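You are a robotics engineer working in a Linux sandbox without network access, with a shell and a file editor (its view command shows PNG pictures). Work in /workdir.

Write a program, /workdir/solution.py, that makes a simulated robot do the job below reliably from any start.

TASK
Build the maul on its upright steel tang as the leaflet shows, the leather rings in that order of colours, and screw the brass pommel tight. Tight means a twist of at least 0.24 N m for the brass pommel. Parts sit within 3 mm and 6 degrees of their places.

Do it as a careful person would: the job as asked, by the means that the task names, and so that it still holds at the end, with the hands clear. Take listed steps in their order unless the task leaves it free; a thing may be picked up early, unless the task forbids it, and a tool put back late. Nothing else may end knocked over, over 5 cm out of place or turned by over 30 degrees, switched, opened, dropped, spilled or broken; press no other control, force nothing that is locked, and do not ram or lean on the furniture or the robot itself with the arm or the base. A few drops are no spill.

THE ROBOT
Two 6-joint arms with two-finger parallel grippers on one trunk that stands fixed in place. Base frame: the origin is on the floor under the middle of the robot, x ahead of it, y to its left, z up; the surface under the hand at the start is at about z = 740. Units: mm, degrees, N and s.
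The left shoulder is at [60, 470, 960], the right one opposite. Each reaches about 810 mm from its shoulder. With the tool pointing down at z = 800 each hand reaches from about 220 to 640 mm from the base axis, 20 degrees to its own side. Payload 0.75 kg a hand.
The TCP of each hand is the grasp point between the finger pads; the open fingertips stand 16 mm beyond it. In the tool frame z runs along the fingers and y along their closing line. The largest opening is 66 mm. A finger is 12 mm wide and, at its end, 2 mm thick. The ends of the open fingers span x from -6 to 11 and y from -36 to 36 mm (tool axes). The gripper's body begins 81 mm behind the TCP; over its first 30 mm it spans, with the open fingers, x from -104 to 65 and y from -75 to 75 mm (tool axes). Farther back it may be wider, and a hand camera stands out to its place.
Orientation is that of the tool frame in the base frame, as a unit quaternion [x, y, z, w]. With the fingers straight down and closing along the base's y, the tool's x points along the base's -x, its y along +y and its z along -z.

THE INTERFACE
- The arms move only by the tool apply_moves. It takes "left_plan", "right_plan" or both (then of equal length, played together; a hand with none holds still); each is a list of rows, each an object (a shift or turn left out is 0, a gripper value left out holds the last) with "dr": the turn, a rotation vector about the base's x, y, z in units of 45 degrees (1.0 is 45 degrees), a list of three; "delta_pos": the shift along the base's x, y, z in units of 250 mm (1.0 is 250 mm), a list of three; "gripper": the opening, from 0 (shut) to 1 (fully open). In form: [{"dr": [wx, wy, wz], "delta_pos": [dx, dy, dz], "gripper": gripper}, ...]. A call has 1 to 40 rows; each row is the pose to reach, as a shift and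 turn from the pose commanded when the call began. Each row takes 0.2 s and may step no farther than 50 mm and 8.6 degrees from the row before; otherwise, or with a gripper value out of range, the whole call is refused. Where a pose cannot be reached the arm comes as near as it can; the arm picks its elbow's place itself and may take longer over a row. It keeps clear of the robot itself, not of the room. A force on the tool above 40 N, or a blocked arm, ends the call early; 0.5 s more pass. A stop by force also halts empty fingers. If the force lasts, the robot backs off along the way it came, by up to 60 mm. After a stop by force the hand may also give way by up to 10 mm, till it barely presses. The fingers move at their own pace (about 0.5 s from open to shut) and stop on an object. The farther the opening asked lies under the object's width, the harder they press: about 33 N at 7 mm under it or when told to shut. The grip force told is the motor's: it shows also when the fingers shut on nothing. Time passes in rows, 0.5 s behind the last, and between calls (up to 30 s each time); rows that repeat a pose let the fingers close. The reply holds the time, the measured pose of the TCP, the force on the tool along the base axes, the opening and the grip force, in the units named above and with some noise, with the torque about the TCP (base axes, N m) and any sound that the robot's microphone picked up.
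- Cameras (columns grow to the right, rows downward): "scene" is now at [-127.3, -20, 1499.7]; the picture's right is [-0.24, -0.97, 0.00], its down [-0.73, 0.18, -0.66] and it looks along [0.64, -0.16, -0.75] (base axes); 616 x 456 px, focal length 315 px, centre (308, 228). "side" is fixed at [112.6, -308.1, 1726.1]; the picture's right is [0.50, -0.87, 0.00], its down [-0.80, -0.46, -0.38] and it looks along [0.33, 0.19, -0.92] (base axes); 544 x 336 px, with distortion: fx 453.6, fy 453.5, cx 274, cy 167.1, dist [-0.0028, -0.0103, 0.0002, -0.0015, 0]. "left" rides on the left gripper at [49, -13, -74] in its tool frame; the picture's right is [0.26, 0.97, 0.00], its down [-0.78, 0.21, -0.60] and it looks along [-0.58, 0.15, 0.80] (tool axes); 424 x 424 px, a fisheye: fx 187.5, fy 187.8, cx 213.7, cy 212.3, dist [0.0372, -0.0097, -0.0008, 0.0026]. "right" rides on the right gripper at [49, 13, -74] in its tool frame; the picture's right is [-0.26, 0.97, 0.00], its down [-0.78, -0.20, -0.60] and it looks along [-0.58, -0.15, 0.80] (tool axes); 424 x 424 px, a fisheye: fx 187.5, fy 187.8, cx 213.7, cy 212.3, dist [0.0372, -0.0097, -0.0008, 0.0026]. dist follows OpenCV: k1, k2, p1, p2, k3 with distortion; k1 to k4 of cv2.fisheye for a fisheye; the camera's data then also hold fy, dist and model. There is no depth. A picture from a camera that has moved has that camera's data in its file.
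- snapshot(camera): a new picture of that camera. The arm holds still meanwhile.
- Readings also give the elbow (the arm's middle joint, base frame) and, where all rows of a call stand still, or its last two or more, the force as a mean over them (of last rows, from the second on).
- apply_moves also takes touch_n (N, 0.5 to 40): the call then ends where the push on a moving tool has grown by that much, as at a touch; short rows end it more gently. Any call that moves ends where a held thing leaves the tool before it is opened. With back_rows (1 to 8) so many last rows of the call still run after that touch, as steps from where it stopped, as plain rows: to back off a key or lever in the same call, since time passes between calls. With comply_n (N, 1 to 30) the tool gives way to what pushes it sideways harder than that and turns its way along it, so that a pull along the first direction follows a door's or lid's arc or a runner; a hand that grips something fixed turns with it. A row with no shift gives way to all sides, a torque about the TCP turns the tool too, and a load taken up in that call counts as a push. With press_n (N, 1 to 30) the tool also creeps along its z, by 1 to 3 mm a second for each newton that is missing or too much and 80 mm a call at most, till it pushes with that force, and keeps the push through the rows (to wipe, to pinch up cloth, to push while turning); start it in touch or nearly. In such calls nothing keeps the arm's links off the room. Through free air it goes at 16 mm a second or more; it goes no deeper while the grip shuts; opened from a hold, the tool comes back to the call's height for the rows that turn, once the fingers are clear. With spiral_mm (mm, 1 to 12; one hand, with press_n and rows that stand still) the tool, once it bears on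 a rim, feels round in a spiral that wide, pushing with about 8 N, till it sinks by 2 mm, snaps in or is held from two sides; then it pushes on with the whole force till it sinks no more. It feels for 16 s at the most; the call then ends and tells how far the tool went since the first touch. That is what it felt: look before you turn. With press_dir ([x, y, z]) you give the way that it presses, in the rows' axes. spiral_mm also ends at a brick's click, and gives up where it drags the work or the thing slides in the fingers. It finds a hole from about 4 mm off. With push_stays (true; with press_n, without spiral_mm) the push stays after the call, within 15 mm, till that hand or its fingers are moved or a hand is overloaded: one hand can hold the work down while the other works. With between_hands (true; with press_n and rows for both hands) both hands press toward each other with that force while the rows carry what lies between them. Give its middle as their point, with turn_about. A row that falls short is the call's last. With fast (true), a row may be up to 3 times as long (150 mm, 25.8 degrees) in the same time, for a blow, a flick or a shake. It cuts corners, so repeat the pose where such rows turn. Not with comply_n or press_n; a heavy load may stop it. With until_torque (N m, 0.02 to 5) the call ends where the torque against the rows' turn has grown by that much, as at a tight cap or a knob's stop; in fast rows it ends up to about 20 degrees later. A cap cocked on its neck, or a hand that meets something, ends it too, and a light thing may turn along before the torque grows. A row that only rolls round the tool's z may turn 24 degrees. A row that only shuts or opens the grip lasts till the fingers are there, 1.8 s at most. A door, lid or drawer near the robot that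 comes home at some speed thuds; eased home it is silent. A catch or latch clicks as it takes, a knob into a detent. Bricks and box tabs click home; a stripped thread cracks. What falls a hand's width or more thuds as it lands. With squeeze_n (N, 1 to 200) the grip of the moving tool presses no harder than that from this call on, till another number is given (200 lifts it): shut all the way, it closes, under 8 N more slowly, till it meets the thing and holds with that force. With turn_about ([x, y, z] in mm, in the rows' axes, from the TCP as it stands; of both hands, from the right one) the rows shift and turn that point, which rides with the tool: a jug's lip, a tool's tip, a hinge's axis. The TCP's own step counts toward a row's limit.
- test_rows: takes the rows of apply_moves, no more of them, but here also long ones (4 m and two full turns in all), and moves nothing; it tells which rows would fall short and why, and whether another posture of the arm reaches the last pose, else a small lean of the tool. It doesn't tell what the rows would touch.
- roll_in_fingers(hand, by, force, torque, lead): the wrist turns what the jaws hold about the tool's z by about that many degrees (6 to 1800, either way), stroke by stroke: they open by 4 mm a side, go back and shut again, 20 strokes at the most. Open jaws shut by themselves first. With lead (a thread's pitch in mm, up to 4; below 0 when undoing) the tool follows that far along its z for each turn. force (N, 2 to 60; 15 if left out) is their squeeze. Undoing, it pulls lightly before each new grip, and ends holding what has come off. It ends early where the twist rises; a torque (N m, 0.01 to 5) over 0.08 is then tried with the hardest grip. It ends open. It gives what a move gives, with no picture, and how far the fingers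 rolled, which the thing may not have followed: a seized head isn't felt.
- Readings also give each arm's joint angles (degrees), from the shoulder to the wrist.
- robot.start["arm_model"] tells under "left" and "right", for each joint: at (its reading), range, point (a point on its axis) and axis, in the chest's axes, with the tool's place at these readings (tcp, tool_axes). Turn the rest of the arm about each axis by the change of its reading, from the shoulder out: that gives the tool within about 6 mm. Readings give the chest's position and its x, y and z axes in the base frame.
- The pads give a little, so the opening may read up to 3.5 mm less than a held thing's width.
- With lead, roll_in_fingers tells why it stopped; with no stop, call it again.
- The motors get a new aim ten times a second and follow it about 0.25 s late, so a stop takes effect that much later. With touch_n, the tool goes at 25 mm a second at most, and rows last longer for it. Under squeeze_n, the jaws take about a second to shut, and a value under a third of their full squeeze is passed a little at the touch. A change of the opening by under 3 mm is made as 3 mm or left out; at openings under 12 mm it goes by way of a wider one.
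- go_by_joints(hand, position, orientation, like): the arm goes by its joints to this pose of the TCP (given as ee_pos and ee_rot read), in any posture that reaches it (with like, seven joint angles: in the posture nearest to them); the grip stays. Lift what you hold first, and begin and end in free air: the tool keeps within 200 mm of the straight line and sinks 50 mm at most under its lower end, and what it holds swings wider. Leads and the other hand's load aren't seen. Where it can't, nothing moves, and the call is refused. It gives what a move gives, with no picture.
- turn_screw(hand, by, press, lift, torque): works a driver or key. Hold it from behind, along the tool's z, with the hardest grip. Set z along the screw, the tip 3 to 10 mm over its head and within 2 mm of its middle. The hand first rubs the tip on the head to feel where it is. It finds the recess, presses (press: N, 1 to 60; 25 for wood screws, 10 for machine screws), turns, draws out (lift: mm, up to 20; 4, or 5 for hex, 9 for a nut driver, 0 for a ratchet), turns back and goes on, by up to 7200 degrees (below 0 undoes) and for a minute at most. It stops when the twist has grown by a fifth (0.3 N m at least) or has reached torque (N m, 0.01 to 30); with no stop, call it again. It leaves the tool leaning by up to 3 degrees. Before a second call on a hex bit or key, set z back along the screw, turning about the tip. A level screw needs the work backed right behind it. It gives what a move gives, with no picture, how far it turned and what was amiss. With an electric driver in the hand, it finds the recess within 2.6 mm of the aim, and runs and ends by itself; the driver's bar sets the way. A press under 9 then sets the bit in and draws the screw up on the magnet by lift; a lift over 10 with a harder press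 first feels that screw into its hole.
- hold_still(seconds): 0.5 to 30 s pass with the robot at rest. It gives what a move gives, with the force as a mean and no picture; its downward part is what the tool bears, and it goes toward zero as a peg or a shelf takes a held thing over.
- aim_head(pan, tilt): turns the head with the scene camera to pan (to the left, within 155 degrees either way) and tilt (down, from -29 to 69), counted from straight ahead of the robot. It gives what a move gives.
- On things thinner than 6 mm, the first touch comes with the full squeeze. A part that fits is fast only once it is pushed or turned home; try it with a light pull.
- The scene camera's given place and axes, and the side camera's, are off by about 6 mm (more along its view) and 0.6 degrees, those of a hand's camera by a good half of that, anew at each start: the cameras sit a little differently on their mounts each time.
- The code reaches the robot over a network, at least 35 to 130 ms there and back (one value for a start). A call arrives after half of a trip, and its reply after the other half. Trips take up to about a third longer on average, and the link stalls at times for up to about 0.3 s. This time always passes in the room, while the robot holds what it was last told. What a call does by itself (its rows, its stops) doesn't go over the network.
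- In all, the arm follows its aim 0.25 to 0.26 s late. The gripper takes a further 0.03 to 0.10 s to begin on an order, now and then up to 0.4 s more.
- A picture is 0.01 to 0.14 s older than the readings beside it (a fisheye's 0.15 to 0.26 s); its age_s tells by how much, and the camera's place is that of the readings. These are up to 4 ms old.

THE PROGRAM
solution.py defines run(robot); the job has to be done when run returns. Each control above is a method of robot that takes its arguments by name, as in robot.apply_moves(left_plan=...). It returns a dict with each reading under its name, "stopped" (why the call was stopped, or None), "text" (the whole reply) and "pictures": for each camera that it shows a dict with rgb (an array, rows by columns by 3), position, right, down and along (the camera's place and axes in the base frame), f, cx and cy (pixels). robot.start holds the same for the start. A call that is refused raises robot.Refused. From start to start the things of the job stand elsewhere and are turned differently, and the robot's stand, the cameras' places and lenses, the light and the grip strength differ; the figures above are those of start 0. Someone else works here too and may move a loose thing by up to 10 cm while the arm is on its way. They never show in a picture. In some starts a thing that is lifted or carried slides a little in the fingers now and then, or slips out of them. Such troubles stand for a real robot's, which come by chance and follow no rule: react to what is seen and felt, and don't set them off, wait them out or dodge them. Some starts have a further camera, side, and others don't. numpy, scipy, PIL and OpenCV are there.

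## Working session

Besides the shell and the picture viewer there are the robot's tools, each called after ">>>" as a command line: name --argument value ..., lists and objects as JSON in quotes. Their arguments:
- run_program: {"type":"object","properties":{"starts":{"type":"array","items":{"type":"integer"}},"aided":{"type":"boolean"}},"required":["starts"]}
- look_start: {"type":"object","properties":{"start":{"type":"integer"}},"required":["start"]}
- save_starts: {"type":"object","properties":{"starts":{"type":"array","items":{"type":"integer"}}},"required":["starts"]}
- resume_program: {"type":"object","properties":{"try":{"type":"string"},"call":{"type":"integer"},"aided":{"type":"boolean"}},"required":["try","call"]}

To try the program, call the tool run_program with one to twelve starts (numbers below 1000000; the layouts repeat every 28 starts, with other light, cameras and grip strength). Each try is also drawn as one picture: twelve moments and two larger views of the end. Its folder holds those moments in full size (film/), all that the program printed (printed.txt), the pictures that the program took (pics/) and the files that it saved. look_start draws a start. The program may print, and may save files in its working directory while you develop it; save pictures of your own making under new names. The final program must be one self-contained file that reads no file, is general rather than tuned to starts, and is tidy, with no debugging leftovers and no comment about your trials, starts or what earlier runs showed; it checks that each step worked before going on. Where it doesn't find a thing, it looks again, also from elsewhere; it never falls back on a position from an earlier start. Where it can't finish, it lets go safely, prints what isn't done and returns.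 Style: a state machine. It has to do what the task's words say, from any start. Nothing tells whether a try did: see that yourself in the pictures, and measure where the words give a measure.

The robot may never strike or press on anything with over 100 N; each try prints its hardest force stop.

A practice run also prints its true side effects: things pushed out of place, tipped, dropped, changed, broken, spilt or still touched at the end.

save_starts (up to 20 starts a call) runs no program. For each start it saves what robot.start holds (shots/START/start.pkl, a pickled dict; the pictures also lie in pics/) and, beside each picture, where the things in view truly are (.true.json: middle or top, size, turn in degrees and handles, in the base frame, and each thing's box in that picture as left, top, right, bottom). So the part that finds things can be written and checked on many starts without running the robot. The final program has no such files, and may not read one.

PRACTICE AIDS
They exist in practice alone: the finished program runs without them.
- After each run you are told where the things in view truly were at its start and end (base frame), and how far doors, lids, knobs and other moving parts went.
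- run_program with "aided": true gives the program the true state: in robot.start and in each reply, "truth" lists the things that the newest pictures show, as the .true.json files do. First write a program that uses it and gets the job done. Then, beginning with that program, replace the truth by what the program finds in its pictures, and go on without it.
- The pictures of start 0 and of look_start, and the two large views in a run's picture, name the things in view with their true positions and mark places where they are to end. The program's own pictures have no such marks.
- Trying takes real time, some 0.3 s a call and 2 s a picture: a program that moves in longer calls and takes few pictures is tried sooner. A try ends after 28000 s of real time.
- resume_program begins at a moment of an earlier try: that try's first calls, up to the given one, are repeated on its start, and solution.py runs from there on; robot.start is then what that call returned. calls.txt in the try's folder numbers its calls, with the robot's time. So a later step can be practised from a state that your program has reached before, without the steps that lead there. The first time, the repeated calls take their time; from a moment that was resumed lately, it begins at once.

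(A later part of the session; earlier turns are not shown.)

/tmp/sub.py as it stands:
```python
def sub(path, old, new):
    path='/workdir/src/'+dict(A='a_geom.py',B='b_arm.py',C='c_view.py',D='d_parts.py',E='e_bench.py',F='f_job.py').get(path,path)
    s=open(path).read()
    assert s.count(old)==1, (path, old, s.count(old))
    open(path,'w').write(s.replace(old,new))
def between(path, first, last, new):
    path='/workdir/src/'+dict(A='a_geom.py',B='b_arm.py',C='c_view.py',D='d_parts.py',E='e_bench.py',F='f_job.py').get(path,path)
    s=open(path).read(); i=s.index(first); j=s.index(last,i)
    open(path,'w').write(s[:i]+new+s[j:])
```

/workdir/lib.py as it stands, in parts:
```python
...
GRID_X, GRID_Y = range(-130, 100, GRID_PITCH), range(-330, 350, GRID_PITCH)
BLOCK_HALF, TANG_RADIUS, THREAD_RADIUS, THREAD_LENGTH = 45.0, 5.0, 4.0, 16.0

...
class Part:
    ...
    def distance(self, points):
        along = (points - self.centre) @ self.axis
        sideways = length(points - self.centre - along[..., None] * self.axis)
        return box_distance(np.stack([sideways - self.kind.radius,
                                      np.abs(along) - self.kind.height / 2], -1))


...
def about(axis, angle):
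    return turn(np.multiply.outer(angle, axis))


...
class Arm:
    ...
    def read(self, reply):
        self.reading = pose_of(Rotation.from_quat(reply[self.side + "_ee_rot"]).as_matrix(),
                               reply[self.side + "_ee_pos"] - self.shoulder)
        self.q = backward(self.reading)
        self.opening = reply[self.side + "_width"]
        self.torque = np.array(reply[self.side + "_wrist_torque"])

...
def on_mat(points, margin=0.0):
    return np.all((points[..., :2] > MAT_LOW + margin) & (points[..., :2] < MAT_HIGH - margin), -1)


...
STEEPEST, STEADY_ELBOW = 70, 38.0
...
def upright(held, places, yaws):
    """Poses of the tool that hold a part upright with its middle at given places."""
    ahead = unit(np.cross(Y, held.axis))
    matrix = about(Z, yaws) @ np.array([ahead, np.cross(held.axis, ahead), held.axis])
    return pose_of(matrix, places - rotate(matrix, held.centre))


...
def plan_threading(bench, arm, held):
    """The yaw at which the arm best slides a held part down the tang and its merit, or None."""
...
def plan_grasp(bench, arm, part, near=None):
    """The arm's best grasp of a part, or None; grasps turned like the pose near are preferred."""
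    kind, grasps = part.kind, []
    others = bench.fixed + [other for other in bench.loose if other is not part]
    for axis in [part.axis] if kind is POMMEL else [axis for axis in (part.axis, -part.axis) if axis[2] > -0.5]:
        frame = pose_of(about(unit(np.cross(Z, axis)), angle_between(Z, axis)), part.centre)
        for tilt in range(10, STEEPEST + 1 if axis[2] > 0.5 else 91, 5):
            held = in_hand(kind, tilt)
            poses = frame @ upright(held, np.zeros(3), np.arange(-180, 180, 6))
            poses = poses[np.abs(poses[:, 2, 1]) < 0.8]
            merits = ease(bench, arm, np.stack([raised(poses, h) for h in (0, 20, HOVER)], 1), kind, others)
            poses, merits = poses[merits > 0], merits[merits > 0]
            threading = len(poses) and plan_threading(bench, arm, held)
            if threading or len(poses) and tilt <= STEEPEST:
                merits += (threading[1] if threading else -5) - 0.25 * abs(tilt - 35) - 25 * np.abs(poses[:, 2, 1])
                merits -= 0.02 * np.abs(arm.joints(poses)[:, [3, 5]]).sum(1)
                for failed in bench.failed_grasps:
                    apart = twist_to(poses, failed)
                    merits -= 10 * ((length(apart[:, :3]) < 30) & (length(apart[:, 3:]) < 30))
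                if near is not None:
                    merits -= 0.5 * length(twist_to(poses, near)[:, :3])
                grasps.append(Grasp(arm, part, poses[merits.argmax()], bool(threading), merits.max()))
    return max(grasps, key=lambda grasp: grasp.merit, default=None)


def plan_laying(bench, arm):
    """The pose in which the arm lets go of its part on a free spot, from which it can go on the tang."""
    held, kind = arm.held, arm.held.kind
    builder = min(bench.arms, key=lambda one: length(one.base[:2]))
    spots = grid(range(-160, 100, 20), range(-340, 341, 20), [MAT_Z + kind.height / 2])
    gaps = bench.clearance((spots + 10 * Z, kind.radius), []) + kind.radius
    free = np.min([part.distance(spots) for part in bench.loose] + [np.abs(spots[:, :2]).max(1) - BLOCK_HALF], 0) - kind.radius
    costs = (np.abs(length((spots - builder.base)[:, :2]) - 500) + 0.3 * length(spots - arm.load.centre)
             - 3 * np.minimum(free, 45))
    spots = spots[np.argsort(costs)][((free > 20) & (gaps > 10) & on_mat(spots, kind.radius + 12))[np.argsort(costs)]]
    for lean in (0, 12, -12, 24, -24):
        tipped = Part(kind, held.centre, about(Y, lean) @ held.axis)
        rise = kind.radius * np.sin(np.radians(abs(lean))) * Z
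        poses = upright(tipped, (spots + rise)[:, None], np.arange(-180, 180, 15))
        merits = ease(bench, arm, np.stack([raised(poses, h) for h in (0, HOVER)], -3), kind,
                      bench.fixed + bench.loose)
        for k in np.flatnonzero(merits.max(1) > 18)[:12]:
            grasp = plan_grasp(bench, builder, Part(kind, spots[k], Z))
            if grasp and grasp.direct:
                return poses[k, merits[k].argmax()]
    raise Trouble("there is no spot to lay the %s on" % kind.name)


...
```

```bash
cd /workdir; cp -r src /tmp/src_021pre; PYTHONPATH=/tmp python3 - <<'E'
from sub import *
sub('A','BLOCK_HALF, TANG_RADIUS, THREAD_RADIUS, THREAD_LENGTH = 45.0, 5.0, 4.0, 16.0','BLOCK_HALF, TANG_RADIUS = 45.0, 5.0')
sub('E','''    free = np.min([part.distance(spots) for part in bench.loose] + [np.abs(spots[:, :2]).max(1) - BLOCK_HALF], 0) - kind.radius
''','''    from_block = np.abs(spots[:, :2]).max(1) - BLOCK_HALF
    free = np.min([from_block] + [part.distance(spots) for part in bench.loose], 0) - kind.radius
''')
sub('E','''    spots = spots[np.argsort(costs)][((free > 20) & (gaps > 10) & on_mat(spots, kind.radius + 12))[np.argsort(costs)]]
''','''    usable = (free > 20) & (gaps > 10) & on_mat(spots, kind.radius + 12)
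    spots = spots[usable][np.argsort(costs[usable])]
''')
sub('E','''        tipped = Part(kind, held.centre, about(Y, lean) @ held.axis)
''','''        leant = Part(kind, held.centre, about(Y, lean) @ held.axis)
''')
sub('E','upright(tipped, (spots','upright(leant, (spots')
sub('E','''            threading = len(poses) and plan_threading(bench, arm, held)
            if threading or len(poses) and tilt <= STEEPEST:
''','''            if not len(poses):
                continue
            threading = plan_threading(bench, arm, held)
            if threading or tilt <= STEEPEST:
''')
E
grep -n "THREAD_RADIUS\|THREAD_LENGTH" src/*.py
cat > build.sh <<'E'
#!/bin/sh
# usage: build.sh [dev files...]
cd /workdir/src
python3 - <<'P'
import glob
parts=[open(f).read().strip('\n') for f in sorted(glob.glob('[a-w]_*.py'))]
open('/workdir/lib.py','w').write('\n\n\n'.join(parts)+'\n')
P
cat /workdir/lib.py "$@" > /workdir/solution.py
python3 -m py_compile /workdir/solution.py
E
export OMP_NUM_THREADS=1 OPENBLAS_NUM_THREADS=1
sh build.sh dev.py; timeout 500 python3 fake.py 2 | tail -3
sh build.sh; wc -l solution.py; awk 'length>120' solution.py; python3 -m pyflakes solution.py 2>&1 | head; grep -n "open(\|truth\|pickle\|import " solution.py
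```

```text
The leaflet's rings: black, brown, brown, white, red, white, brown, black
Done: the maul is built and its pommel is tight.
calls 457 time 798 cpu 20
1926 solution.py
python3.13: No module named pyflakes
7:from contextlib import suppress
8:from copy import copy
9:from dataclasses import dataclass, replace
10:from itertools import chain
12:import cv2
13:import numpy as np
14:from scipy.linalg import block_diag
15:from scipy.spatial.transform import Rotation
```

>>> run_program --starts '[100,101,102,103,104,105,106,107,108,109,110,111]' --aided false

```text
start 100: the program ran to its end; ended at 1024 s after 528 calls; force stops 0; side effects: none; picture: runs/021_start100/film.png
truly, at the start (base frame, mm): maul head middle [661.0, 167.0, 787.0], turned 121.0 degrees; brass collar middle [642.0, -163.0, 757.0], turned 163.0 degrees; leather grip ring middle [541.0, 292.0, 758.0], turned -90.0 degrees; leather grip ring middle [369.0, 24.0, 754.0], turned 3.0 degrees; leather grip ring middle [495.0, 132.0, 758.0], turned 92.0 degrees; leather grip ring middle [502.0, -240.0, 758.0], turned 127.0 degrees; leather grip ring middle [384.0, 112.0, 758.0], turned -133.0 degrees; leather grip ring middle [493.0, 203.0, 758.0], turned -17.0 degrees; leather grip ring middle [431.0, -226.0, 758.0], turned 120.0 degrees; leather grip ring middle [396.0, -118.0, 758.0], turned 109.0 degrees; brass pommel middle [676.0, -239.0, 763.0], turned -126.0 degrees; spare grip ring middle [541.0, -108.0, 758.0], turned -90.0 degrees; spare grip ring middle [541.0, 152.0, 758.0], turned -90.0 degrees; maul tang middle [566.0, 22.0, 853.0], turned -90.0 degrees; maul board middle [531.0, 22.0, 750.0], turned -90.0 degrees
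truly, at the end (base frame, mm): maul head middle [566.0, 21.0, 799.0], turned 148.0 degrees; brass collar middle [566.0, 22.0, 839.0], turned 163.0 degrees; leather grip ring middle [566.0, 22.0, 850.0], turned -11.0 degrees; leather grip ring middle [566.0, 22.0, 862.0], turned 162.0 degrees; leather grip ring middle [566.0, 22.0, 874.0], turned 157.0 degrees; leather grip ring middle [567.0, 22.0, 910.0], turned 48.0 degrees; leather grip ring middle [566.0, 22.0, 898.0], turned -33.0 degrees; leather grip ring middle [566.0, 22.0, 886.0], turned 67.0 degrees; leather grip ring middle [566.0, 22.0, 922.0], turned 11.0 degrees; leather grip ring middle [566.0, 22.0, 934.0], turned 11.0 degrees; brass pommel middle [566.0, 22.0, 951.0], turned -101.0 degrees
The leaflet's rings: black, brown, brown, white, red, white, brown, black
Done: the maul is built and its pommel is tight.

start 101: the program ran to its end; ended at 1283 s after 549 calls; force stops 0; side effects: none; picture: runs/021_start101/film.png
truly, at the start (base frame, mm): maul head middle [677.0, 187.0, 787.0], turned 10.0 degrees; brass collar middle [637.0, -388.0, 757.0], turned -150.0 degrees; leather grip ring middle [541.0, 192.0, 758.0], turned -90.0 degrees; leather grip ring middle [592.0, 35.0, 758.0], turned -62.0 degrees; leather grip ring middle [410.0, 162.0, 758.0], turned 115.0 degrees; leather grip ring middle [568.0, -384.0, 758.0], turned 148.0 degrees; leather grip ring middle [427.0, -3.0, 758.0], turned 63.0 degrees; leather grip ring middle [377.0, 107.0, 758.0], turned 112.0 degrees; leather grip ring middle [397.0, -178.0, 758.0], turned 79.0 degrees; leather grip ring middle [482.0, -426.0, 758.0], turned -106.0 degrees; brass pommel middle [659.0, -117.0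, 763.0], turned -116.0 degrees; maul tang middle [566.0, -78.0, 853.0], turned -90.0 degrees; maul board middle [531.0, -78.0, 750.0], turned -90.0 degrees; spare grip ring middle [541.0, -208.0, 758.0], turned -90.0 degrees; spare grip ring middle [541.0, 52.0, 758.0], turned -90.0 degrees
truly, at the end (base frame, mm): maul head middle [566.0, -77.0, 799.0], turned -47.0 degrees; brass collar middle [566.0, -77.0, 839.0], turned 157.0 degrees; leather grip ring middle [541.0, 192.0, 758.0], turned -90.0 degrees; leather grip ring middle [642.0, 11.0, 758.0], turned -56.0 degrees; leather grip ring middle [567.0, -77.0, 874.0], turned 70.0 degrees; leather grip ring middle [566.0, -77.0, 910.0], turned 103.0 degrees; leather grip ring middle [565.0, -77.0, 898.0], turned 14.0 degrees; leather grip ring middle [567.0, -78.0, 886.0], turned 102.0 degrees; leather grip ring middle [566.0, -77.0, 862.0], turned -30.0 degrees; leather grip ring middle [566.0, -78.0, 850.0], turned 179.0 degrees; brass pommel middle [659.0, -117.0, 763.0], turned -116.0 degrees
The leaflet's rings: black, brown, brown, white, red, white, brown, black
The brown ring is nowhere to be seen.
The brown ring is nowhere to be seen.
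Not done: putting on brown ring, black ring, pommel.

start 102: the program ran to its end; ended at 1150 s after 643 calls; force stops 0; side effects: none; picture: runs/021_start102/film.png
truly, at the start (base frame, mm): maul head middle [678.0, 191.0, 787.0], turned -69.0 degrees; brass collar middle [663.0, -246.0, 757.0], turned 169.0 degrees; leather grip ring middle [591.0, 342.0, 758.0], turned -90.0 degrees; leather grip ring middle [541.0, -209.0, 758.0], turned -177.0 degrees; leather grip ring middle [538.0, 176.0, 758.0], turned 8.0 degrees; leather grip ring middle [561.0, -293.0, 758.0], turned 178.0 degrees; leather grip ring middle [502.0, 323.0, 758.0], turned 121.0 degrees; leather grip ring middle [614.0, 266.0, 758.0], turned -5.0 degrees; leather grip ring middle [427.0, -59.0, 758.0], turned -64.0 degrees; leather grip ring middle [462.0, 191.0, 758.0], turned -97.0 degrees; brass pommel middle [729.0, -265.0, 763.0], turned -150.0 degrees; spare grip ring middle [591.0, 202.0, 758.0], turned -90.0 degrees; maul tang middle [616.0, 72.0, 853.0], turned -90.0 degrees; maul board middle [581.0, 72.0, 750.0], turned -90.0 degrees
truly, at the end (base frame, mm): maul head middle [616.0, 72.0, 799.0], turned -82.0 degrees; brass collar middle [616.0, 72.0, 839.0], turned 165.0 degrees; leather grip ring middle [616.0, 72.0, 850.0], turned 177.0 degrees; leather grip ring middle [616.0, 72.0, 922.0], turned 98.0 degrees; leather grip ring middle [616.0, 72.0, 874.0], turned -66.0 degrees; leather grip ring middle [616.0, 72.0, 910.0], turned -175.0 degrees; leather grip ring middle [616.0, 72.0, 898.0], turned -11.0 degrees; leather grip ring middle [616.0, 72.0, 886.0], turned -61.0 degrees; leather grip ring middle [616.0, 72.0, 862.0],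 turned -71.0 degrees; leather grip ring middle [616.0, 72.0, 934.0], turned 164.0 degrees; brass pommel middle [616.0, 72.0, 951.0], turned 133.0 degrees
The leaflet's rings: black, brown, brown, white, red, white, brown, black
Done: the maul is built and its pommel is tight.

start 103: the program ran to its end; ended at 884 s after 463 calls; force stops 0; side effects: none; picture: runs/021_start103/film.png
truly, at the start (base frame, mm): maul head middle [572.0, -138.0, 787.0], turned -85.0 degrees; brass collar middle [543.0, -528.0, 757.0], turned -156.0 degrees; leather grip ring middle [441.0, 92.0, 758.0], turned -90.0 degrees; leather grip ring middle [382.0, -448.0, 758.0], turned -110.0 degrees; leather grip ring middle [289.0, -51.0, 758.0], turned -163.0 degrees; leather grip ring middle [463.0, -544.0, 758.0], turned -18.0 degrees; leather grip ring middle [440.0, 152.0, 758.0], turned -96.0 degrees; leather grip ring middle [334.0, -195.0, 758.0], turned -141.0 degrees; leather grip ring middle [319.0, -323.0, 758.0], turned -40.0 degrees; leather grip ring middle [393.0, -365.0, 758.0], turned -156.0 degrees; brass pommel middle [566.0, -414.0, 763.0], turned 92.0 degrees; spare grip ring middle [441.0, -48.0, 758.0], turned -90.0 degrees; maul tang middle [466.0, -178.0, 853.0], turned -90.0 degrees; maul board middle [431.0, -178.0, 750.0], turned -90.0 degrees; spare grip ring middle [441.0, -308.0, 758.0], turned -90.0 degrees
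truly, at the end (base frame, mm): maul head middle [465.0, -178.0, 799.0], turned -111.0 degrees; brass collar middle [466.0, -178.0, 839.0], turned 116.0 degrees; leather grip ring middle [466.0, -178.0, 934.0], turned -117.0 degrees; leather grip ring middle [466.0, -178.0, 874.0], turned 133.0 degrees; leather grip ring middle [466.0, -178.0, 862.0], turned 100.0 degrees; leather grip ring middle [466.0, -178.0, 886.0], turned -106.0 degrees; leather grip ring middle [466.0, -178.0, 898.0], turned -155.0 degrees; leather grip ring middle [466.0, -178.0, 910.0], turned -55.0 degrees; leather grip ring middle [466.0, -178.0, 922.0], turned -161.0 degrees; leather grip ring middle [466.0, -178.0, 850.0], turned 67.0 degrees; brass pommel middle [466.0, -178.0, 951.0], turned 12.0 degrees; spare grip ring middle [441.0, -308.0, 758.0], turned -90.0 degrees
The leaflet's rings: black, brown, brown, white, red, white, brown, black
Done: the maul is built and its pommel is tight.

start 104: the program ran to its end; ended at 1044 s after 547 calls; force stops 0; side effects: none; picture: runs/021_start104/film.png
truly, at the start (base frame, mm): maul head middle [633.0, 133.0, 787.0], turned 24.0 degrees; brass collar middle [666.0, -222.0, 757.0], turned -47.0 degrees; leather grip ring middle [541.0, 192.0, 758.0], turned -90.0 degrees; leather grip ring middle [407.0, -41.0, 758.0], turned -33.0 degrees; leather grip ring middle [542.0, 136.0, 758.0], turned -39.0 degrees; leather grip ring middle [369.0, -218.0, 754.0], turned -100.0 degrees; leather grip ring middle [567.0, 266.0, 758.0], turned -16.0 degrees; leather grip ring middle [370.0, 59.0, 755.0], turned -74.0 degrees; leather grip ring middle [389.0, -108.0, 758.0], turned 108.0 degrees; leather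 grip ring middle [452.0, -352.0, 758.0], turned 129.0 degrees; brass pommel middle [695.0, -351.0, 759.0], turned 93.0 degrees; spare grip ring middle [541.0, 52.0, 758.0], turned -90.0 degrees; maul tang middle [566.0, -78.0, 853.0], turned -90.0 degrees; maul board middle [531.0, -78.0, 750.0], turned -90.0 degrees; spare grip ring middle [541.0, -208.0, 758.0], turned -90.0 degrees
truly, at the end (base frame, mm): maul head middle [566.0, -78.0, 799.0], turned 44.0 degrees; brass collar middle [567.0, -78.0, 839.0], turned 6.0 degrees; leather grip ring middle [565.0, -78.0, 934.0], turned -99.0 degrees; leather grip ring middle [566.0, -78.0, 862.0], turned -16.0 degrees; leather grip ring middle [566.0, -78.0, 922.0], turned -169.0 degrees; leather grip ring middle [566.0, -78.0, 886.0], turned 103.0 degrees; leather grip ring middle [566.0, -78.0, 898.0], turned 17.0 degrees; leather grip ring middle [566.0, -78.0, 910.0], turned 166.0 degrees; leather grip ring middle [567.0, -78.0, 874.0], turned 13.0 degrees; leather grip ring middle [567.0, -78.0, 850.0], turned 39.0 degrees; brass pommel middle [566.0, -78.0, 951.0], turned 58.0 degrees
The leaflet's rings: black, brown, brown, white, red, white, brown, black
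Done: the maul is built and its pommel is tight.

start 105: the program ran to its end; ended at 970 s after 490 calls; force stops 0; side effects: none; picture: runs/021_start105/film.png
truly, at the start (base frame, mm): maul head middle [609.0, 120.0, 787.0], turned -145.0 degrees; brass collar middle [696.0, -386.0, 753.0], turned -136.0 degrees; leather grip ring middle [541.0, 192.0, 758.0], turned -90.0 degrees; leather grip ring middle [420.0, -16.0, 758.0], turned 131.0 degrees; leather grip ring middle [422.0, 191.0, 758.0], turned 140.0 degrees; leather grip ring middle [448.0, -204.0, 758.0], turned 25.0 degrees; leather grip ring middle [466.0, 106.0, 758.0], turned -69.0 degrees; leather grip ring middle [378.0, -115.0, 758.0], turned -36.0 degrees; leather grip ring middle [476.0, -342.0, 758.0], turned 167.0 degrees; leather grip ring middle [554.0, -401.0, 758.0], turned -131.0 degrees; brass pommel middle [663.0, -226.0, 763.0], turned 172.0 degrees; spare grip ring middle [541.0, 52.0, 758.0], turned -90.0 degrees; maul tang middle [566.0, -78.0, 853.0], turned -90.0 degrees; maul board middle [531.0, -78.0, 750.0], turned -90.0 degrees; spare grip ring middle [541.0, -208.0, 758.0], turned -90.0 degrees
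truly, at the end (base frame, mm): maul head middle [567.0, -78.0, 799.0], turned 157.0 degrees; brass collar middle [566.0, -78.0, 839.0], turned -77.0 degrees; leather grip ring middle [566.0, -78.0, 934.0], turned -61.0 degrees; leather grip ring middle [566.0, -78.0, 862.0], turned 141.0 degrees; leather grip ring middle [565.0, -78.0, 922.0], turned 29.0 degrees; leather grip ring middle [566.0, -78.0, 910.0], turned 116.0 degrees; leather grip ring middle [566.0, -78.0, 898.0], turned -106.0 degrees; leather grip ring middle [566.0, -78.0, 886.0], turned 39.0 degrees; leather grip ring middle [566.0, -78.0, 874.0], turned -77.0 degrees; leather grip ring middle [567.0, -78.0, 850.0], turned -25.0 degrees; brass pommel middle [566.0, -78.0, 951.0], turned 143.0 degrees
The leaflet's rings: black, brown, brown, white, red, white, brown, black
Done: the maul is built and its pommel is tight.

start 106: the program ran to its end; ended at 950 s after 489 calls; force stops 0; side effects: none; picture: runs/021_start106/film.png
truly, at the start (base frame, mm): maul head middle [567.0, -3.0, 787.0], turned -71.0 degrees; brass collar middle [597.0, -475.0, 757.0], turned -98.0 degrees; leather grip ring middle [491.0, 142.0, 758.0], turned -90.0 degrees; leather grip ring middle [310.0, -274.0, 755.0], turned 93.0 degrees; leather grip ring middle [490.0, 218.0, 758.0], turned -176.0 degrees; leather grip ring middle [438.0, -207.0, 758.0], turned 43.0 degrees; leather grip ring middle [446.0, 56.0, 758.0], turned -145.0 degrees; leather grip ring middle [320.0, -28.0, 754.0], turned 150.0 degrees; leather grip ring middle [377.0, -144.0, 758.0], turned -134.0 degrees; leather grip ring middle [536.0, -385.0, 758.0], turned -21.0 degrees; brass pommel middle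 [599.0, -261.0, 763.0], turned -161.0 degrees; maul tang middle [516.0, -128.0, 853.0], turned -90.0 degrees; maul board middle [481.0, -128.0, 750.0], turned -90.0 degrees; spare grip ring middle [491.0, -258.0, 758.0], turned -90.0 degrees; spare grip ring middle [491.0, 2.0, 758.0], turned -90.0 degrees
truly, at the end (base frame, mm): maul head middle [517.0, -127.0, 799.0], turned -79.0 degrees; brass collar middle [517.0, -128.0, 839.0], turned -167.0 degrees; leather grip ring middle [516.0, -128.0, 934.0], turned 142.0 degrees; leather grip ring middle [516.0, -128.0, 922.0], turned -98.0 degrees; leather grip ring middle [516.0, -127.0, 874.0], turned -124.0 degrees; leather grip ring middle [516.0, -128.0, 886.0], turned -57.0 degrees; leather grip ring middle [516.0, -128.0, 898.0], turned -174.0 degrees; leather grip ring middle [516.0, -128.0, 910.0], turned -18.0 degrees; leather grip ring middle [516.0, -127.0, 862.0], turned 140.0 degrees; leather grip ring middle [516.0, -127.0, 850.0], turned -104.0 degrees; brass pommel middle [516.0, -128.0, 951.0], turned 136.0 degrees
The leaflet's rings: black, brown, brown, white, red, white, brown, black
pick: the right arm was stopped: stopped in row 6 (right hand): the held thing left the tool; the commanded pose is now the measured one
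Done: the maul is built and its pommel is tight.

start 107: the program ran to its end; ended at 841 s after 426 calls; force stops 0; side effects: none; picture: runs/021_start107/film.png
truly, at the start (base frame, mm): maul head middle [563.0, -84.0, 787.0], turned 86.0 degrees; brass collar middle [570.0, -330.0, 757.0], turned -3.0 degrees; leather grip ring middle [491.0, 42.0, 758.0], turned -90.0 degrees; leather grip ring middle [516.0, -557.0, 758.0], turned 151.0 degrees; leather grip ring middle [407.0, 100.0, 758.0], turned -3.0 degrees; leather grip ring middle [387.0, -468.0, 758.0], turned 85.0 degrees; leather grip ring middle [327.0, 10.0, 758.0], turned 167.0 degrees; leather grip ring middle [328.0, -344.0, 758.0], turned -43.0 degrees; leather grip ring middle [386.0, -180.0, 758.0], turned -13.0 degrees; leather grip ring middle [425.0, -347.0, 758.0], turned -159.0 degrees; brass pommel middle [631.0, -342.0, 763.0], turned 8.0 degrees; maul tang middle [516.0, -228.0, 853.0], turned -90.0 degrees; spare grip ring middle [491.0, -358.0, 758.0], turned -90.0 degrees; maul board middle [481.0, -228.0, 750.0], turned -90.0 degrees; spare grip ring middle [491.0, -98.0, 758.0], turned -90.0 degrees
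truly, at the end (base frame, mm): maul head middle [515.0, -228.0, 799.0], turned 89.0 degrees; brass collar middle [516.0, -228.0, 839.0], turned -81.0 degrees; leather grip ring middle [516.0, -228.0, 934.0], turned -118.0 degrees; leather grip ring middle [516.0, -228.0, 862.0], turned -116.0 degrees; leather grip ring middle [516.0, -228.0, 922.0], turned -43.0 degrees; leather grip ring middle [516.0, -228.0, 886.0], turned -156.0 degrees; leather grip ring middle [516.0, -228.0, 898.0], turned 61.0 degrees; leather grip ring middle [516.0, -228.0, 910.0], turned 53.0 degrees; leather grip ring middle [515.0, -228.0, 874.0], turned 70.0 degrees; leather grip ring middle [515.0, -228.0, 850.0], turned -64.0 degrees; brass pommel middle [516.0, -228.0, 951.0], turned 5.0 degrees; spare grip ring middle [491.0, -358.0, 758.0], turned -90.0 degrees
The leaflet's rings: black, brown, brown, white, red, white, brown, black
Done: the maul is built and its pommel is tight.

start 108: the program ran to its end; ended at 953 s after 507 calls; force stops 0; side effects: none; picture: runs/021_start108/film.png
truly, at the start (base frame, mm): maul head middle [555.0, -98.0, 787.0], turned 21.0 degrees; brass collar middle [503.0, -265.0, 757.0], turned 26.0 degrees; leather grip ring middle [441.0, 192.0, 758.0], turned -90.0 degrees; leather grip ring middle [310.0, -126.0, 758.0], turned 8.0 degrees; leather grip ring middle [278.0, -200.0, 758.0], turned -139.0 degrees; leather grip ring middle [397.0, -421.0, 758.0], turned 89.0 degrees; leather grip ring middle [331.0, -73.0, 758.0], turned 82.0 degrees; leather grip ring middle [379.0, -162.0, 758.0], turned -24.0 degrees; leather grip ring middle [270.0, -63.0, 755.0], turned 80.0 degrees; leather grip ring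 middle [281.0, -327.0, 758.0], turned -92.0 degrees; brass pommel middle [569.0, -333.0, 763.0], turned 132.0 degrees; spare grip ring middle [441.0, -208.0, 758.0], turned -90.0 degrees; maul tang middle [466.0, -78.0, 853.0], turned -90.0 degrees; spare grip ring middle [441.0, 52.0, 758.0], turned -90.0 degrees; maul board middle [431.0, -78.0, 750.0], turned -90.0 degrees; maul leaflet middle [757.0, -121.0, 873.0], turned -87.0 degrees
truly, at the end (base frame, mm): maul head middle [466.0, -78.0, 799.0], turned -39.0 degrees; brass collar middle [466.0, -77.0, 839.0], turned -53.0 degrees; leather grip ring middle [465.0, -78.0, 934.0], turned -6.0 degrees; leather grip ring middle [466.0, -78.0, 862.0], turned -136.0 degrees; leather grip ring middle [466.0, -78.0, 874.0], turned 78.0 degrees; leather grip ring middle [466.0, -78.0, 910.0], turned -1.0 degrees; leather grip ring middle [466.0, -78.0, 898.0], turned 12.0 degrees; leather grip ring middle [466.0, -78.0, 886.0], turned -129.0 degrees; leather grip ring middle [466.0, -78.0, 922.0], turned -102.0 degrees; leather grip ring middle [465.0, -78.0, 850.0], turned 173.0 degrees; brass pommel middle [466.0, -78.0, 951.0], turned 77.0 degrees
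The leaflet's rings: black, brown, brown, white, red, white, brown, black
Done: the maul is built and its pommel is tight.

start 109: the program ran to its end; ended at 969 s after 505 calls; force stops 0; side effects: none; picture: runs/021_start109/film.png
truly, at the start (base frame, mm): maul head middle [609.0, 112.0, 787.0], turned 83.0 degrees; brass collar middle [639.0, -357.0, 756.0], turned -88.0 degrees; leather grip ring middle [491.0, 242.0, 758.0], turned -90.0 degrees; leather grip ring middle [333.0, -238.0, 758.0], turned -157.0 degrees; leather grip ring middle [354.0, -168.0, 758.0], turned 31.0 degrees; leather grip ring middle [452.0, -317.0, 758.0], turned 119.0 degrees; leather grip ring middle [402.0, 132.0, 758.0], turned 74.0 degrees; leather grip ring middle [343.0, -26.0, 758.0], turned 119.0 degrees; leather grip ring middle [437.0, -378.0, 758.0], turned 162.0 degrees; leather grip ring middle [528.0, -207.0, 758.0], turned -112.0 degrees; brass pommel middle [604.0, -133.0, 763.0], turned -164.0 degrees; spare grip ring middle [491.0, 102.0, 758.0], turned -90.0 degrees; maul tang middle [516.0, -28.0, 853.0], turned -90.0 degrees; maul board middle [481.0, -28.0, 750.0], turned -90.0 degrees; spare grip ring middle [491.0, -158.0, 758.0], turned -90.0 degrees
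truly, at the end (base frame, mm): maul head middle [517.0, -28.0, 799.0], turned 66.0 degrees; brass collar middle [516.0, -28.0, 839.0], turned -76.0 degrees; leather grip ring middle [516.0, -28.0, 934.0], turned -32.0 degrees; leather grip ring middle [516.0, -27.0, 922.0], turned 61.0 degrees; leather grip ring middle [516.0, -28.0, 862.0], turned -95.0 degrees; leather grip ring middle [516.0, -27.0, 910.0], turned 77.0 degrees; leather grip ring middle [516.0, -28.0, 898.0], turned 164.0 degrees; leather grip ring middle [516.0, -28.0, 886.0], turned 68.0 degrees; leather grip ring middle [516.0, -28.0, 874.0], turned 77.0 degrees; leather grip ring middle [516.0, -28.0, 850.0], turned -129.0 degrees; brass pommel middle [516.0, -28.0, 951.0], turned 165.0 degrees
The leaflet's rings: black, brown, brown, white, red, white, brown, black
Done: the maul is built and its pommel is tight.

start 110: the program ran to its end; ended at 983 s after 520 calls; force stops 0; side effects: none; picture: runs/021_start110/film.png
truly, at the start (base frame, mm): maul head middle [614.0, 124.0, 787.0], turned -103.0 degrees; brass collar middle [623.0, -461.0, 757.0], turned 110.0 degrees; leather grip ring middle [491.0, 142.0, 758.0], turned -90.0 degrees; leather grip ring middle [346.0, -343.0, 758.0], turned -161.0 degrees; leather grip ring middle [391.0, -191.0, 758.0], turned -177.0 degrees; leather grip ring middle [320.0, -283.0, 755.0], turned -109.0 degrees; leather grip ring middle [449.0, 220.0, 758.0], turned 161.0 degrees; leather grip ring middle [372.0, 9.0, 758.0], turned -31.0 degrees; leather grip ring middle [320.0, -101.0, 754.0], turned -151.0 degrees; leather grip ring middle [527.0, -490.0, 758.0], turned 60.0 degrees; brass pommel middle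 [609.0, -215.0, 763.0], turned -99.0 degrees; maul tang middle [516.0, -128.0, 853.0], turned -90.0 degrees; maul board middle [481.0, -128.0, 750.0], turned -90.0 degrees; spare grip ring middle [491.0, -258.0, 758.0], turned -90.0 degrees; spare grip ring middle [491.0, 2.0, 758.0], turned -90.0 degrees
truly, at the end (base frame, mm): maul head middle [516.0, -128.0, 799.0], turned -89.0 degrees; brass collar middle [515.0, -128.0, 839.0], turned 177.0 degrees; leather grip ring middle [517.0, -128.0, 934.0], turned -68.0 degrees; leather grip ring middle [516.0, -127.0, 874.0], turned 89.0 degrees; leather grip ring middle [516.0, -127.0, 862.0], turned -96.0 degrees; leather grip ring middle [517.0, -128.0, 910.0], turned 69.0 degrees; leather grip ring middle [517.0, -128.0, 898.0], turned -152.0 degrees; leather grip ring middle [516.0, -128.0, 886.0], turned -25.0 degrees; leather grip ring middle [517.0, -128.0, 922.0], turned 22.0 degrees; leather grip ring middle [516.0, -127.0, 850.0], turned 172.0 degrees; brass pommel middle [516.0, -128.0, 951.0], turned -145.0 degrees
The leaflet's rings: black, brown, brown, white, red, white, brown, black
Done: the maul is built and its pommel is tight.

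start 111: the program ran to its end; ended at 1000 s after 523 calls; force stops 0; side effects: none; picture: runs/021_start111/film.png
truly, at the start (base frame, mm): maul head middle [650.0, 82.0, 787.0], turned 5.0 degrees; brass collar middle [653.0, -125.0, 757.0], turned 28.0 degrees; leather grip ring middle [541.0, 192.0, 758.0], turned -90.0 degrees; leather grip ring middle [553.0, -321.0, 758.0], turned 129.0 degrees; leather grip ring middle [468.0, 189.0, 758.0], turned 38.0 degrees; leather grip ring middle [392.0, -151.0, 758.0], turned -144.0 degrees; leather grip ring middle [394.0, 109.0, 758.0], turned 45.0 degrees; leather grip ring middle [371.0, -41.0, 756.0], turned 162.0 degrees; leather grip ring middle [427.0, -361.0, 758.0], turned -28.0 degrees; leather grip ring middle [423.0, -259.0, 758.0], turned 43.0 degrees; brass pommel middle [646.0, -256.0, 763.0], turned -1.0 degrees; spare grip ring middle [541.0, 52.0, 758.0], turned -90.0 degrees; maul tang middle [566.0, -78.0, 853.0], turned -90.0 degrees
truly, at the end (base frame, mm): maul head middle [566.0, -78.0, 799.0], turned 24.0 degrees; brass collar middle [566.0, -78.0, 839.0], turned -15.0 degrees; leather grip ring middle [567.0, -78.0, 934.0], turned -16.0 degrees; leather grip ring middle [566.0, -78.0, 862.0], turned 109.0 degrees; leather grip ring middle [566.0, -78.0, 922.0], turned 22.0 degrees; leather grip ring middle [566.0, -78.0, 910.0], turned -58.0 degrees; leather grip ring middle [566.0, -78.0, 898.0], turned 17.0 degrees; leather grip ring middle [566.0, -78.0, 886.0], turned 21.0 degrees; leather grip ring middle [566.0, -78.0, 874.0], turned 107.0 degrees; leather grip ring middle [566.0, -78.0, 850.0], turned 161.0 degrees; brass pommel middle [566.0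, -78.0, 951.0], turned -22.0 degrees
The leaflet's rings: black, brown, brown, white, red, white, brown, black
Done: the maul is built and its pommel is tight.
```

```bash
cd /workdir/runs/021_start101; cat printed.txt; ls; ls pics | wc -l; grep -n "snapshot" calls.txt | tail -70 | cut -c1-150
```

```text
The leaflet's rings: black, brown, brown, white, red, white, brown, black
The brown ring is nowhere to be seen.
The brown ring is nowhere to be seen.
Not done: putting on brown ring, black ring, pommel.
calls.txt
film
film.png
pics
printed.txt
solution.py
398
400:400 832.6 s snapshot
402:402 838.7 s snapshot
404:404 843.7 s snapshot
406:406 848.7 s snapshot
408:408 854.7 s snapshot
410:410 860.0 s snapshot
412:412 864.4 s snapshot
414:414 870.5 s snapshot
416:416 876.4 s snapshot
418:418 881.4 s snapshot
420:420 887.5 s snapshot
422:422 893.4 s snapshot
424:424 898.1 s snapshot
427:427 908.8 s snapshot
430:430 922.1 s snapshot
432:432 928.1 s snapshot
435:435 941.1 s snapshot
438:438 953.9 s snapshot
440:440 959.9 s snapshot
443:443 973.1 s snapshot
445:445 977.4 s snapshot
447:447 981.4 s snapshot
449:449 986.3 s snapshot
451:451 992.4 s snapshot
453:453 997.6 s snapshot
455:455 1001.7 s snapshot
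457:457 1005.5 s snapshot
460:460 1018.0 s snapshot
462:462 1020.6 s snapshot
464:464 1026.5 s snapshot
466:466 1029.1 s snapshot
468:468 1032.2 s snapshot
470:470 1038.4 s snapshot
472:472 1043.4 s snapshot
474:474 1048.8 s snapshot
476:476 1055.0 s snapshot
479:479 1069.7 s snapshot
481:481 1075.3 s snapshot
483:483 1079.2 s snapshot
485:485 1083.5 s snapshot
487:487 1090.9 s snapshot
490:490 1105.5 s snapshot
492:492 1108.9 s snapshot
494:494 1115.3 s snapshot
496:496 1120.3 s snapshot
498:498 1125.5 s snapshot
500:500 1131.5 s snapshot
502:502 1137.1 s snapshot
504:504 1142.1 s snapshot
506:506 1148.2 s snapshot
508:508 1153.0 s snapshot
510:510 1158.5 s snapshot
512:512 1164.7 s snapshot
514:514 1170.5 s snapshot
516:516 1176.5 s snapshot
518:518 1182.8 s snapshot
520:520 1187.8 s snapshot
522:522 1192.8 s snapshot
524:524 1199.2 s snapshot
526:526 1204.3 s snapshot
528:528 1209.1 s snapshot
530:530 1215.3 s snapshot
532:532 1221.5 s snapshot
534:534 1226.2 s snapshot
536:536 1232.5 s snapshot
538:538 1238.6 s snapshot
540:540 1243.3 s snapshot
543:543 1254.0 s snapshot
546:546 1267.9 s snapshot
548:548 1274.5 s snapshot
```

View /workdir/runs/021_start101/film.png

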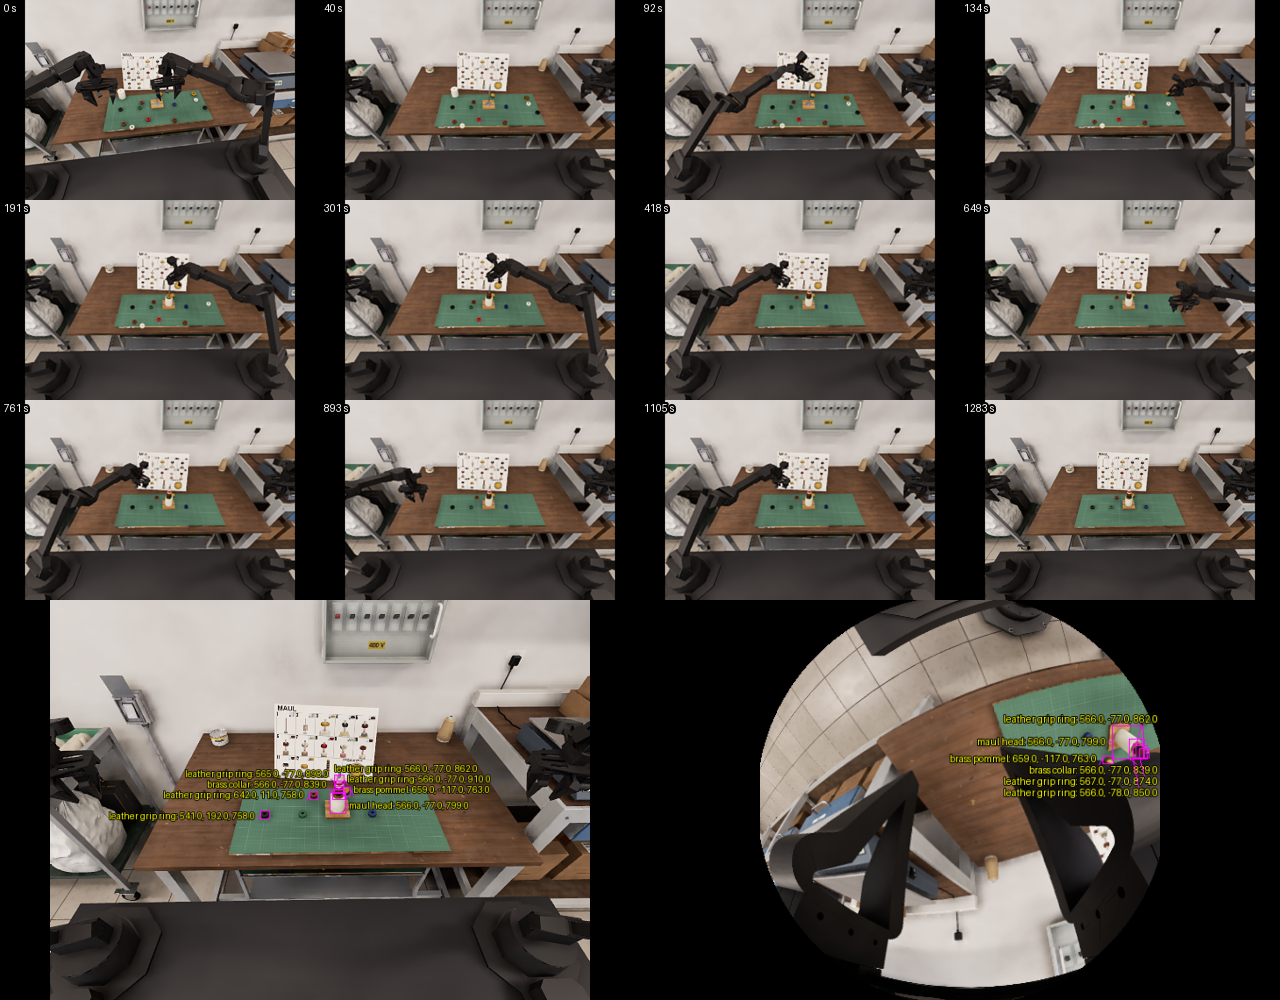

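```bash
cd /workdir; cat replay.py; echo ------; cat /tmp/rv.py; echo -----; cat src/dev.py; ls runs/021_start101/pics | sed -n '1,6p;230,260p'; cat runs/021_start101/pics/$(ls runs/021_start101/pics | grep json | sed -n 130p)
```

```text
"""Replays the looks of logged runs through the current registration; prints errors of held parts against the truth."""
import sys,lib,glob,os
from logs import *
class Dummy:
    def __init__(s,st): s.start=st
    def snapshot(s,camera): return dict(pictures={camera:s.pic})
def decode(k): p=dict(k['pic']); p['rgb']=cv2.imdecode(p['rgb'],1); return p
def replay(run,hook=None):
    st,ev=load(run); tang=tang_of(st); R=Dummy(st); b=lib.Bench(R); arms={a.side:a for a in b.arms}; views={s:[] for s in arms}; out=[]; state=None
    for t,n,k in ev:
        if t=='state': state=k['name']; count=0
        if t=='scene':
            board=View(decode(k)); v=View(decode(k)); B=find_board(v); b.card=k['card']
            for a in b.arms: a.model.shoulder=inverse(B)@a.model.shoulder
        if t=='look':
            a=arms[k['side']]; a.q=k['q']; a.opening=k['opening']; a.held=k['held']; R.pic=decode(k); v=b.look(a); look=k; v.note=k; v.n=n; v.state=state
            if state=='calibrate':
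                views[a.side].append(v)
                if len(views[a.side])>=3 and not a.mount_known: a.place_camera(views[a.side])
            if hook: hook(b,a,v,tang)
        if t=='held' and state=='thread':
            p=Part(KINDS[k['part'][0]],*k['part'][1:]); M=v.pose@inverse(look['pose']); tr,tilt=true_of(look,tang,p)
            f=lib.fit_held(v,p.moved(M),M[:3,:3]@k['closing']) or p.moved(M); d=unit((f.centre-v.eye)*[1,1,0]); e=f.centre-tr
            out.append((run,n,p.kind.name,e@d,e@np.cross(Z,d),e[2],angle_between(f.centre-v.eye,-Z),f.support,count,(p.moved(M).centre-tr)@d,(p.moved(M).centre-tr)[2],tilt,angle_between(f.axis,Z))); count+=1
    return out
def one(a): 
    for k,v in a[1].items(): exec('lib.%s=%r'%(k,v))
    return replay(a[0])
def table(runs,**kw):
    from multiprocessing import Pool
    with Pool(2) as P: return sum(P.map(one,[(r,kw) for r in runs]),[])
def show(T,detail=False):
    for name in ('ring','head','collar','pommel'):
        E=np.array([t[3:6] for t in T if name in t[2] and t[8]==0 and length(np.array(t[3:6]))<15])
        if len(E): print('  %-6s n%3d mean'%(name,len(E)),E.mean(0).round(2).tolist(),'sd',E.std(0).round(2).tolist(),'max',abs(E).max(0))
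    if detail:
        for r in sorted({t[0] for t in T}):
            E=np.array([t[3:6] for t in T if t[0]==r and 'ring' in t[2]])
            if len(E): print('   ',r,E.mean(0),E.std(0))
RUNS=lambda p:[os.path.basename(d) for d in sorted(glob.glob('/workdir/runs/'+p))]
if __name__=='__main__':
    runs=RUNS(sys.argv[1])
    for a in sys.argv[2:] or ['']:
        print(a); show(table(runs,**eval('dict(%s)'%a)),True)
------
"""from-scratch reviews of logged looks; usage: rv.py LIB PATTERN STRIDE"""
import sys,glob,time,importlib,pickle; sys.path[:0]=['/workdir','/tmp']
import logs
from logs import load,tang_of,cv2,np,length
L=importlib.import_module(sys.argv[1])
def mk(k):
    p=dict(k['pic']); p['rgb']=cv2.imdecode(p['rgb'],1); v=L.View(p); v.pose=k['mount']
    for hull in L.finger_points(L.FINGER_HULL,k['opening']): v.hide(hull,3)
    v.pose=k['pose']; return v
ORDER=[L.HEAD,L.COLLAR]+[L.RINGS[c] for c in 'black brown brown white red white brown black'.split()]+[L.POMMEL]
def world(st,ev):
    tang=tang_of(st); count=0; state=''
    for t,n,k in ev:
        if t=='scene': card=k['card']
        if t=='state':
            if state=='inspect' and k['name']=='choose': count+=1
            state=k['name']
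        if t=='look' and not k['held'] and k['info'].any() and state not in('inspect',):
            z=L.SEAT_Z; stack=[]
            for kind in ORDER[:count]: stack.append(L.Part(kind,(z+kind.height/2)*L.Z,L.Z)); z+=kind.height
            yield n,k,state,[L.TANG,getattr(L,'FOOT',None) or L.BLOCK]+stack,card,[(x['name'],np.array(x['centre'])-tang,x['tilt']) for x in k['truth'] or []]
EXTRA=[eval(a,vars(L)) for a in sys.argv[4:]]
def one(d):
    st,ev=load(d); out=[]
    for i,(n,k,state,fixed,card,truth) in enumerate(world(st,ev)):
        if i%int(sys.argv[3]) or n>600: continue
        v=mk(k); t=time.process_time(); R=L.review([v],[],fixed,card,*EXTRA); t=time.process_time()-t; rows=[]
        for p in R:
            T=[x for x in truth if p.kind.name.split()[-1] in x[0] and length(x[1]-p.centre)<20]
            rows.append((p.kind.name,p.centre,L.angle_between(p.axis,L.Z),p.support,v.scale(p.centre),T[0] if T else None))
        out.append((d,n,state,t,rows))
    return out
if __name__=='__main__':
    from multiprocessing import Pool
    with Pool(2) as P: O=sum(P.map(one,[d.split('/')[-1] for d in sorted(glob.glob('/workdir/runs/'+sys.argv[2]))],1),[])
    pickle.dump(O,open('/tmp/rv_%s_%s.pkl'%(sys.argv[1],sys.argv[2][:3]),'wb'))
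    R=[(o[0],o[1])+r for o in O for r in o[4]]
    ph=[r for r in R if r[7] is None]; ok=[r for r in R if r[7]]
    fold=lambda a:min(a,180-a)
    print('reviews',len(O),'cpu %.2f'%np.mean([o[3] for o in O]),'found',len(ok),'phantoms',len(ph),'on block',sum(abs(r[3][:2]).max()<55 for r in ph),'wrong tilt',sum(abs(fold(r[4])-fold(r[7][2]))>12 for r in ok),'of them near',sum(abs(fold(r[4])-fold(r[7][2]))>12 and r[6]>1.2 for r in ok))
-----


# ================= development harness =================
import pickle, time, traceback, sys
np.set_printoptions(precision=1, suppress=True, linewidth=220)
LOG = []; TRACE = []; P = None; CAP = [1500]
def note(tag, **kw): LOG.append(('note', tag, kw))
def say(*a): TRACE.append(' '.join(('%.2f' % x if isinstance(x, (float, np.floating)) else str(x)) for x in a))
class Proxy:
    def __init__(s, robot):
        s._r = robot; s.start = robot.start; s.Refused = robot.Refused; s.truth = robot.start.get('truth'); s.n = 0; s.t = 0; s.last = None
        s.tang = s.truth and np.array([t['centre'] for t in s.truth if t['name'] == 'maul tang'][0]) * [1, 1, 0]
    def __getattr__(s, name):
        def call(**kw):
            if s.t > CAP[0]: raise SystemError('time cap')
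            r = getattr(s._r, name)(**kw); s.n += 1
            if r.get('truth'): s.truth = r['truth']
            small = {k: v for k, v in r.items() if k != 'pictures'}
            small['pictures'] = {c: {k: (cv2.imencode('.png', v)[1] if k == 'rgb' else v) for k, v in p.items()} for c, p in (r.get('pictures') or {}).items()}
            LOG.append((name, kw, small))
            if name != 'snapshot':
                s.t = r.get('time', s.t); s.last = r
                extra = [l for l in r['text'].split('\n') if l and not l.startswith(('left', 'right', 'time', 'chest', 'head'))]
                if extra or r.get('stopped'): say('   >> call', s.n, name, r.get('stopped'), extra)
            return r
        return call
def true_near(part):
    if not P.truth: return None
    L = [t for t in P.truth if part.kind.name.split()[-1] in t['name']]
    if not L: return None
    t = min(L, key=lambda t: length(np.array(t['centre']) - P.tang - part.centre)); return np.array(t['centre']) - P.tang, t['tilt'], t['yaw']
def desc(p):
    t = true_near(p)
    return '%s %s %.0f s%.2f' % (p.kind.name, p.centre, angle_between(p.axis, Z), p.support) + (' err %s tilt %s' % (p.centre - t[0], t[1]) if t else '')
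def spy(cls, name, after):
    f = getattr(cls, name)
    def g(*a, **k):
        r = f(*a, **k); after(r, *a, **k); return r
    g.__name__ = name
    setattr(cls, name, g)
ME = sys.modules[__name__] if __name__ in sys.modules else None
def spy_fn(name, after):
    f = globals()[name]
    def g(*a, **k):
        r = f(*a, **k); after(r, *a, **k); return r
    globals()[name] = g
INFO = [None]
spy_fn('register', lambda r, *a: INFO.__setitem__(0, r[1]))
spy_fn('fit_held', lambda r, v, p, c: (say('   held', r and desc(r), 'change', r and r.centre - p.centre), note('held', part=(p.kind.name, p.centre, p.axis), closing=c)))
spy_fn('fit_stacked', lambda r, v, p: (say('   stacked', desc(r)), note('stacked', part=(p.kind.name, p.centre, p.axis))))
def wrench(a): return '%s %s' % (np.array(P.last[a.side + '_force']), P.last[a.side + '_wrist_torque'])
def pommel_truth(): return [(np.array(t['centre']) - P.tang, t['tilt'], t['yaw']) for t in P.truth or [] if 'pommel' in t['name']]
def _follow(r, s, path, step=30, free=True, **k):
    goal = twisted(s.model.pose(path[-1]), s.correction)
    note('follow', side=s.side, goal=path[-1], aim=s.aim.copy(), q=s.q.copy(), held=s.held and s.held.kind.name, free=free)
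    if not free and not s.held and s.opening < 40: say('     stroke', r, 'yaw', int(yaw_of(s.pose)), 'off', twist_to(s.pose, goal), wrench(s), 'w', s.opening, pommel_truth())
    if not free and s.held: say('     c', s.load.centre - s.held.kind.height / 2 * Z, 'off', twist_to(s.pose, goal)[3:], np.array(P.last[s.side + '_force']))
spy(Arm, 'follow', _follow)
spy(Arm, 'place_camera', lambda r, s, v: say('   mount', s.side, s.mount_known, s.mount[:3, 3]))
spy(Bench, 'look', lambda v, s, arm: (note('look', side=arm.side, q=arm.q.copy(), pose=v.pose.copy(), mount=arm.mount.copy(), info=INFO[0], corr=arm.correction.copy(), opening=arm.opening, held=arm.held and arm.held.kind.name), INFO[0].any() or say('   unregistered', P.n)))
def _review(r, views, parts, fixed, card, missing):
    for p in r:
        if not p.among(parts): say('   +', desc(p))
    for p in parts:
        if not p.among(r): say('   -', desc(p))
spy_fn('review', _review)
def _state(name):
    f = getattr(Job, name)
    def g(s):
        say('%s [call %d, %.0f s]' % (name, P.n, P.t), *((s.arm.side, desc(s.grasp.part), 'direct' if s.grasp.direct else 'relay', 'merit', s.grasp.merit, 'yaw', int(yaw_of(s.grasp.pose)), 'tilt', int(angle_between(s.grasp.pose[:3, 2], -Z))) if name in ('approach', 'pick') else ()))
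        note('state', name=name)
        try: r = f(s)
        except Exception as e: say('   !!', repr(e)); raise
        if name == 'locate': note('scene', pose=s.scene.pose, card=s.bench.card)
        if name == 'tighten': say('   twists', np.round(s.twists[-1:], 2).tolist(), 'z', s.pommel.centre[2])
        if name == 'pick': say('   width', s.arm.opening, 'held', s.arm.held.centre)
        return r
    g.__name__ = name; setattr(Job, name, g)
for _n in 'make_room locate calibrate read_leaflet search examine choose approach pick lay_down thread lower inspect reach_pommel run_down tighten check_pommel recover finish'.split(): _state(_n)
_run = run
def run(robot):
    global P
    P = Proxy(robot); t = time.process_time(); del LOG[:], TRACE[:]
    try: _run(P)
    except SystemError: print('time cap')
    except Exception: print(traceback.format_exc()[-900:])
    finally:
        print('calls', P.n, 'time %.0f cpu %.0f' % (P.t, time.process_time() - t))
        pickle.dump((robot.start, LOG), open('log.pkl', 'wb')); open('trace.txt', 'w').write('\n'.join(TRACE) + '\n')
000_left.json
000_left.png
000_right.json
000_right.png
000_scene.json
000_scene.png
418_right.png
420_right.json
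420_right.png
424_left.json
424_left.png
426_left.json
426_left.png
428_left.json
428_left.png
430_left.json
430_left.png
432_left.json
432_left.png
434_left.json
434_left.png
436_left.json
436_left.png
438_left.json
438_left.png
441_left.json
441_left.png
443_left.json
443_left.png
445_left.json
445_left.png
447_left.json
447_left.png
449_left.json
449_left.png
451_left.json
451_left.png
{"position": [497.8, 31.7, 813.9], "right": [0.1198, 0.9833, -0.137], "down": [0.0779, 0.1283, 0.9887], "along": [0.9897, -0.1292, -0.0612], "f": 187.5, "cx": 213.7, "cy": 212.3, "fy": 187.8, "dist": [0.0372, -0.0097, -0.0008, 0.0026], "model": "fisheye", "age_s": 0.202}
```

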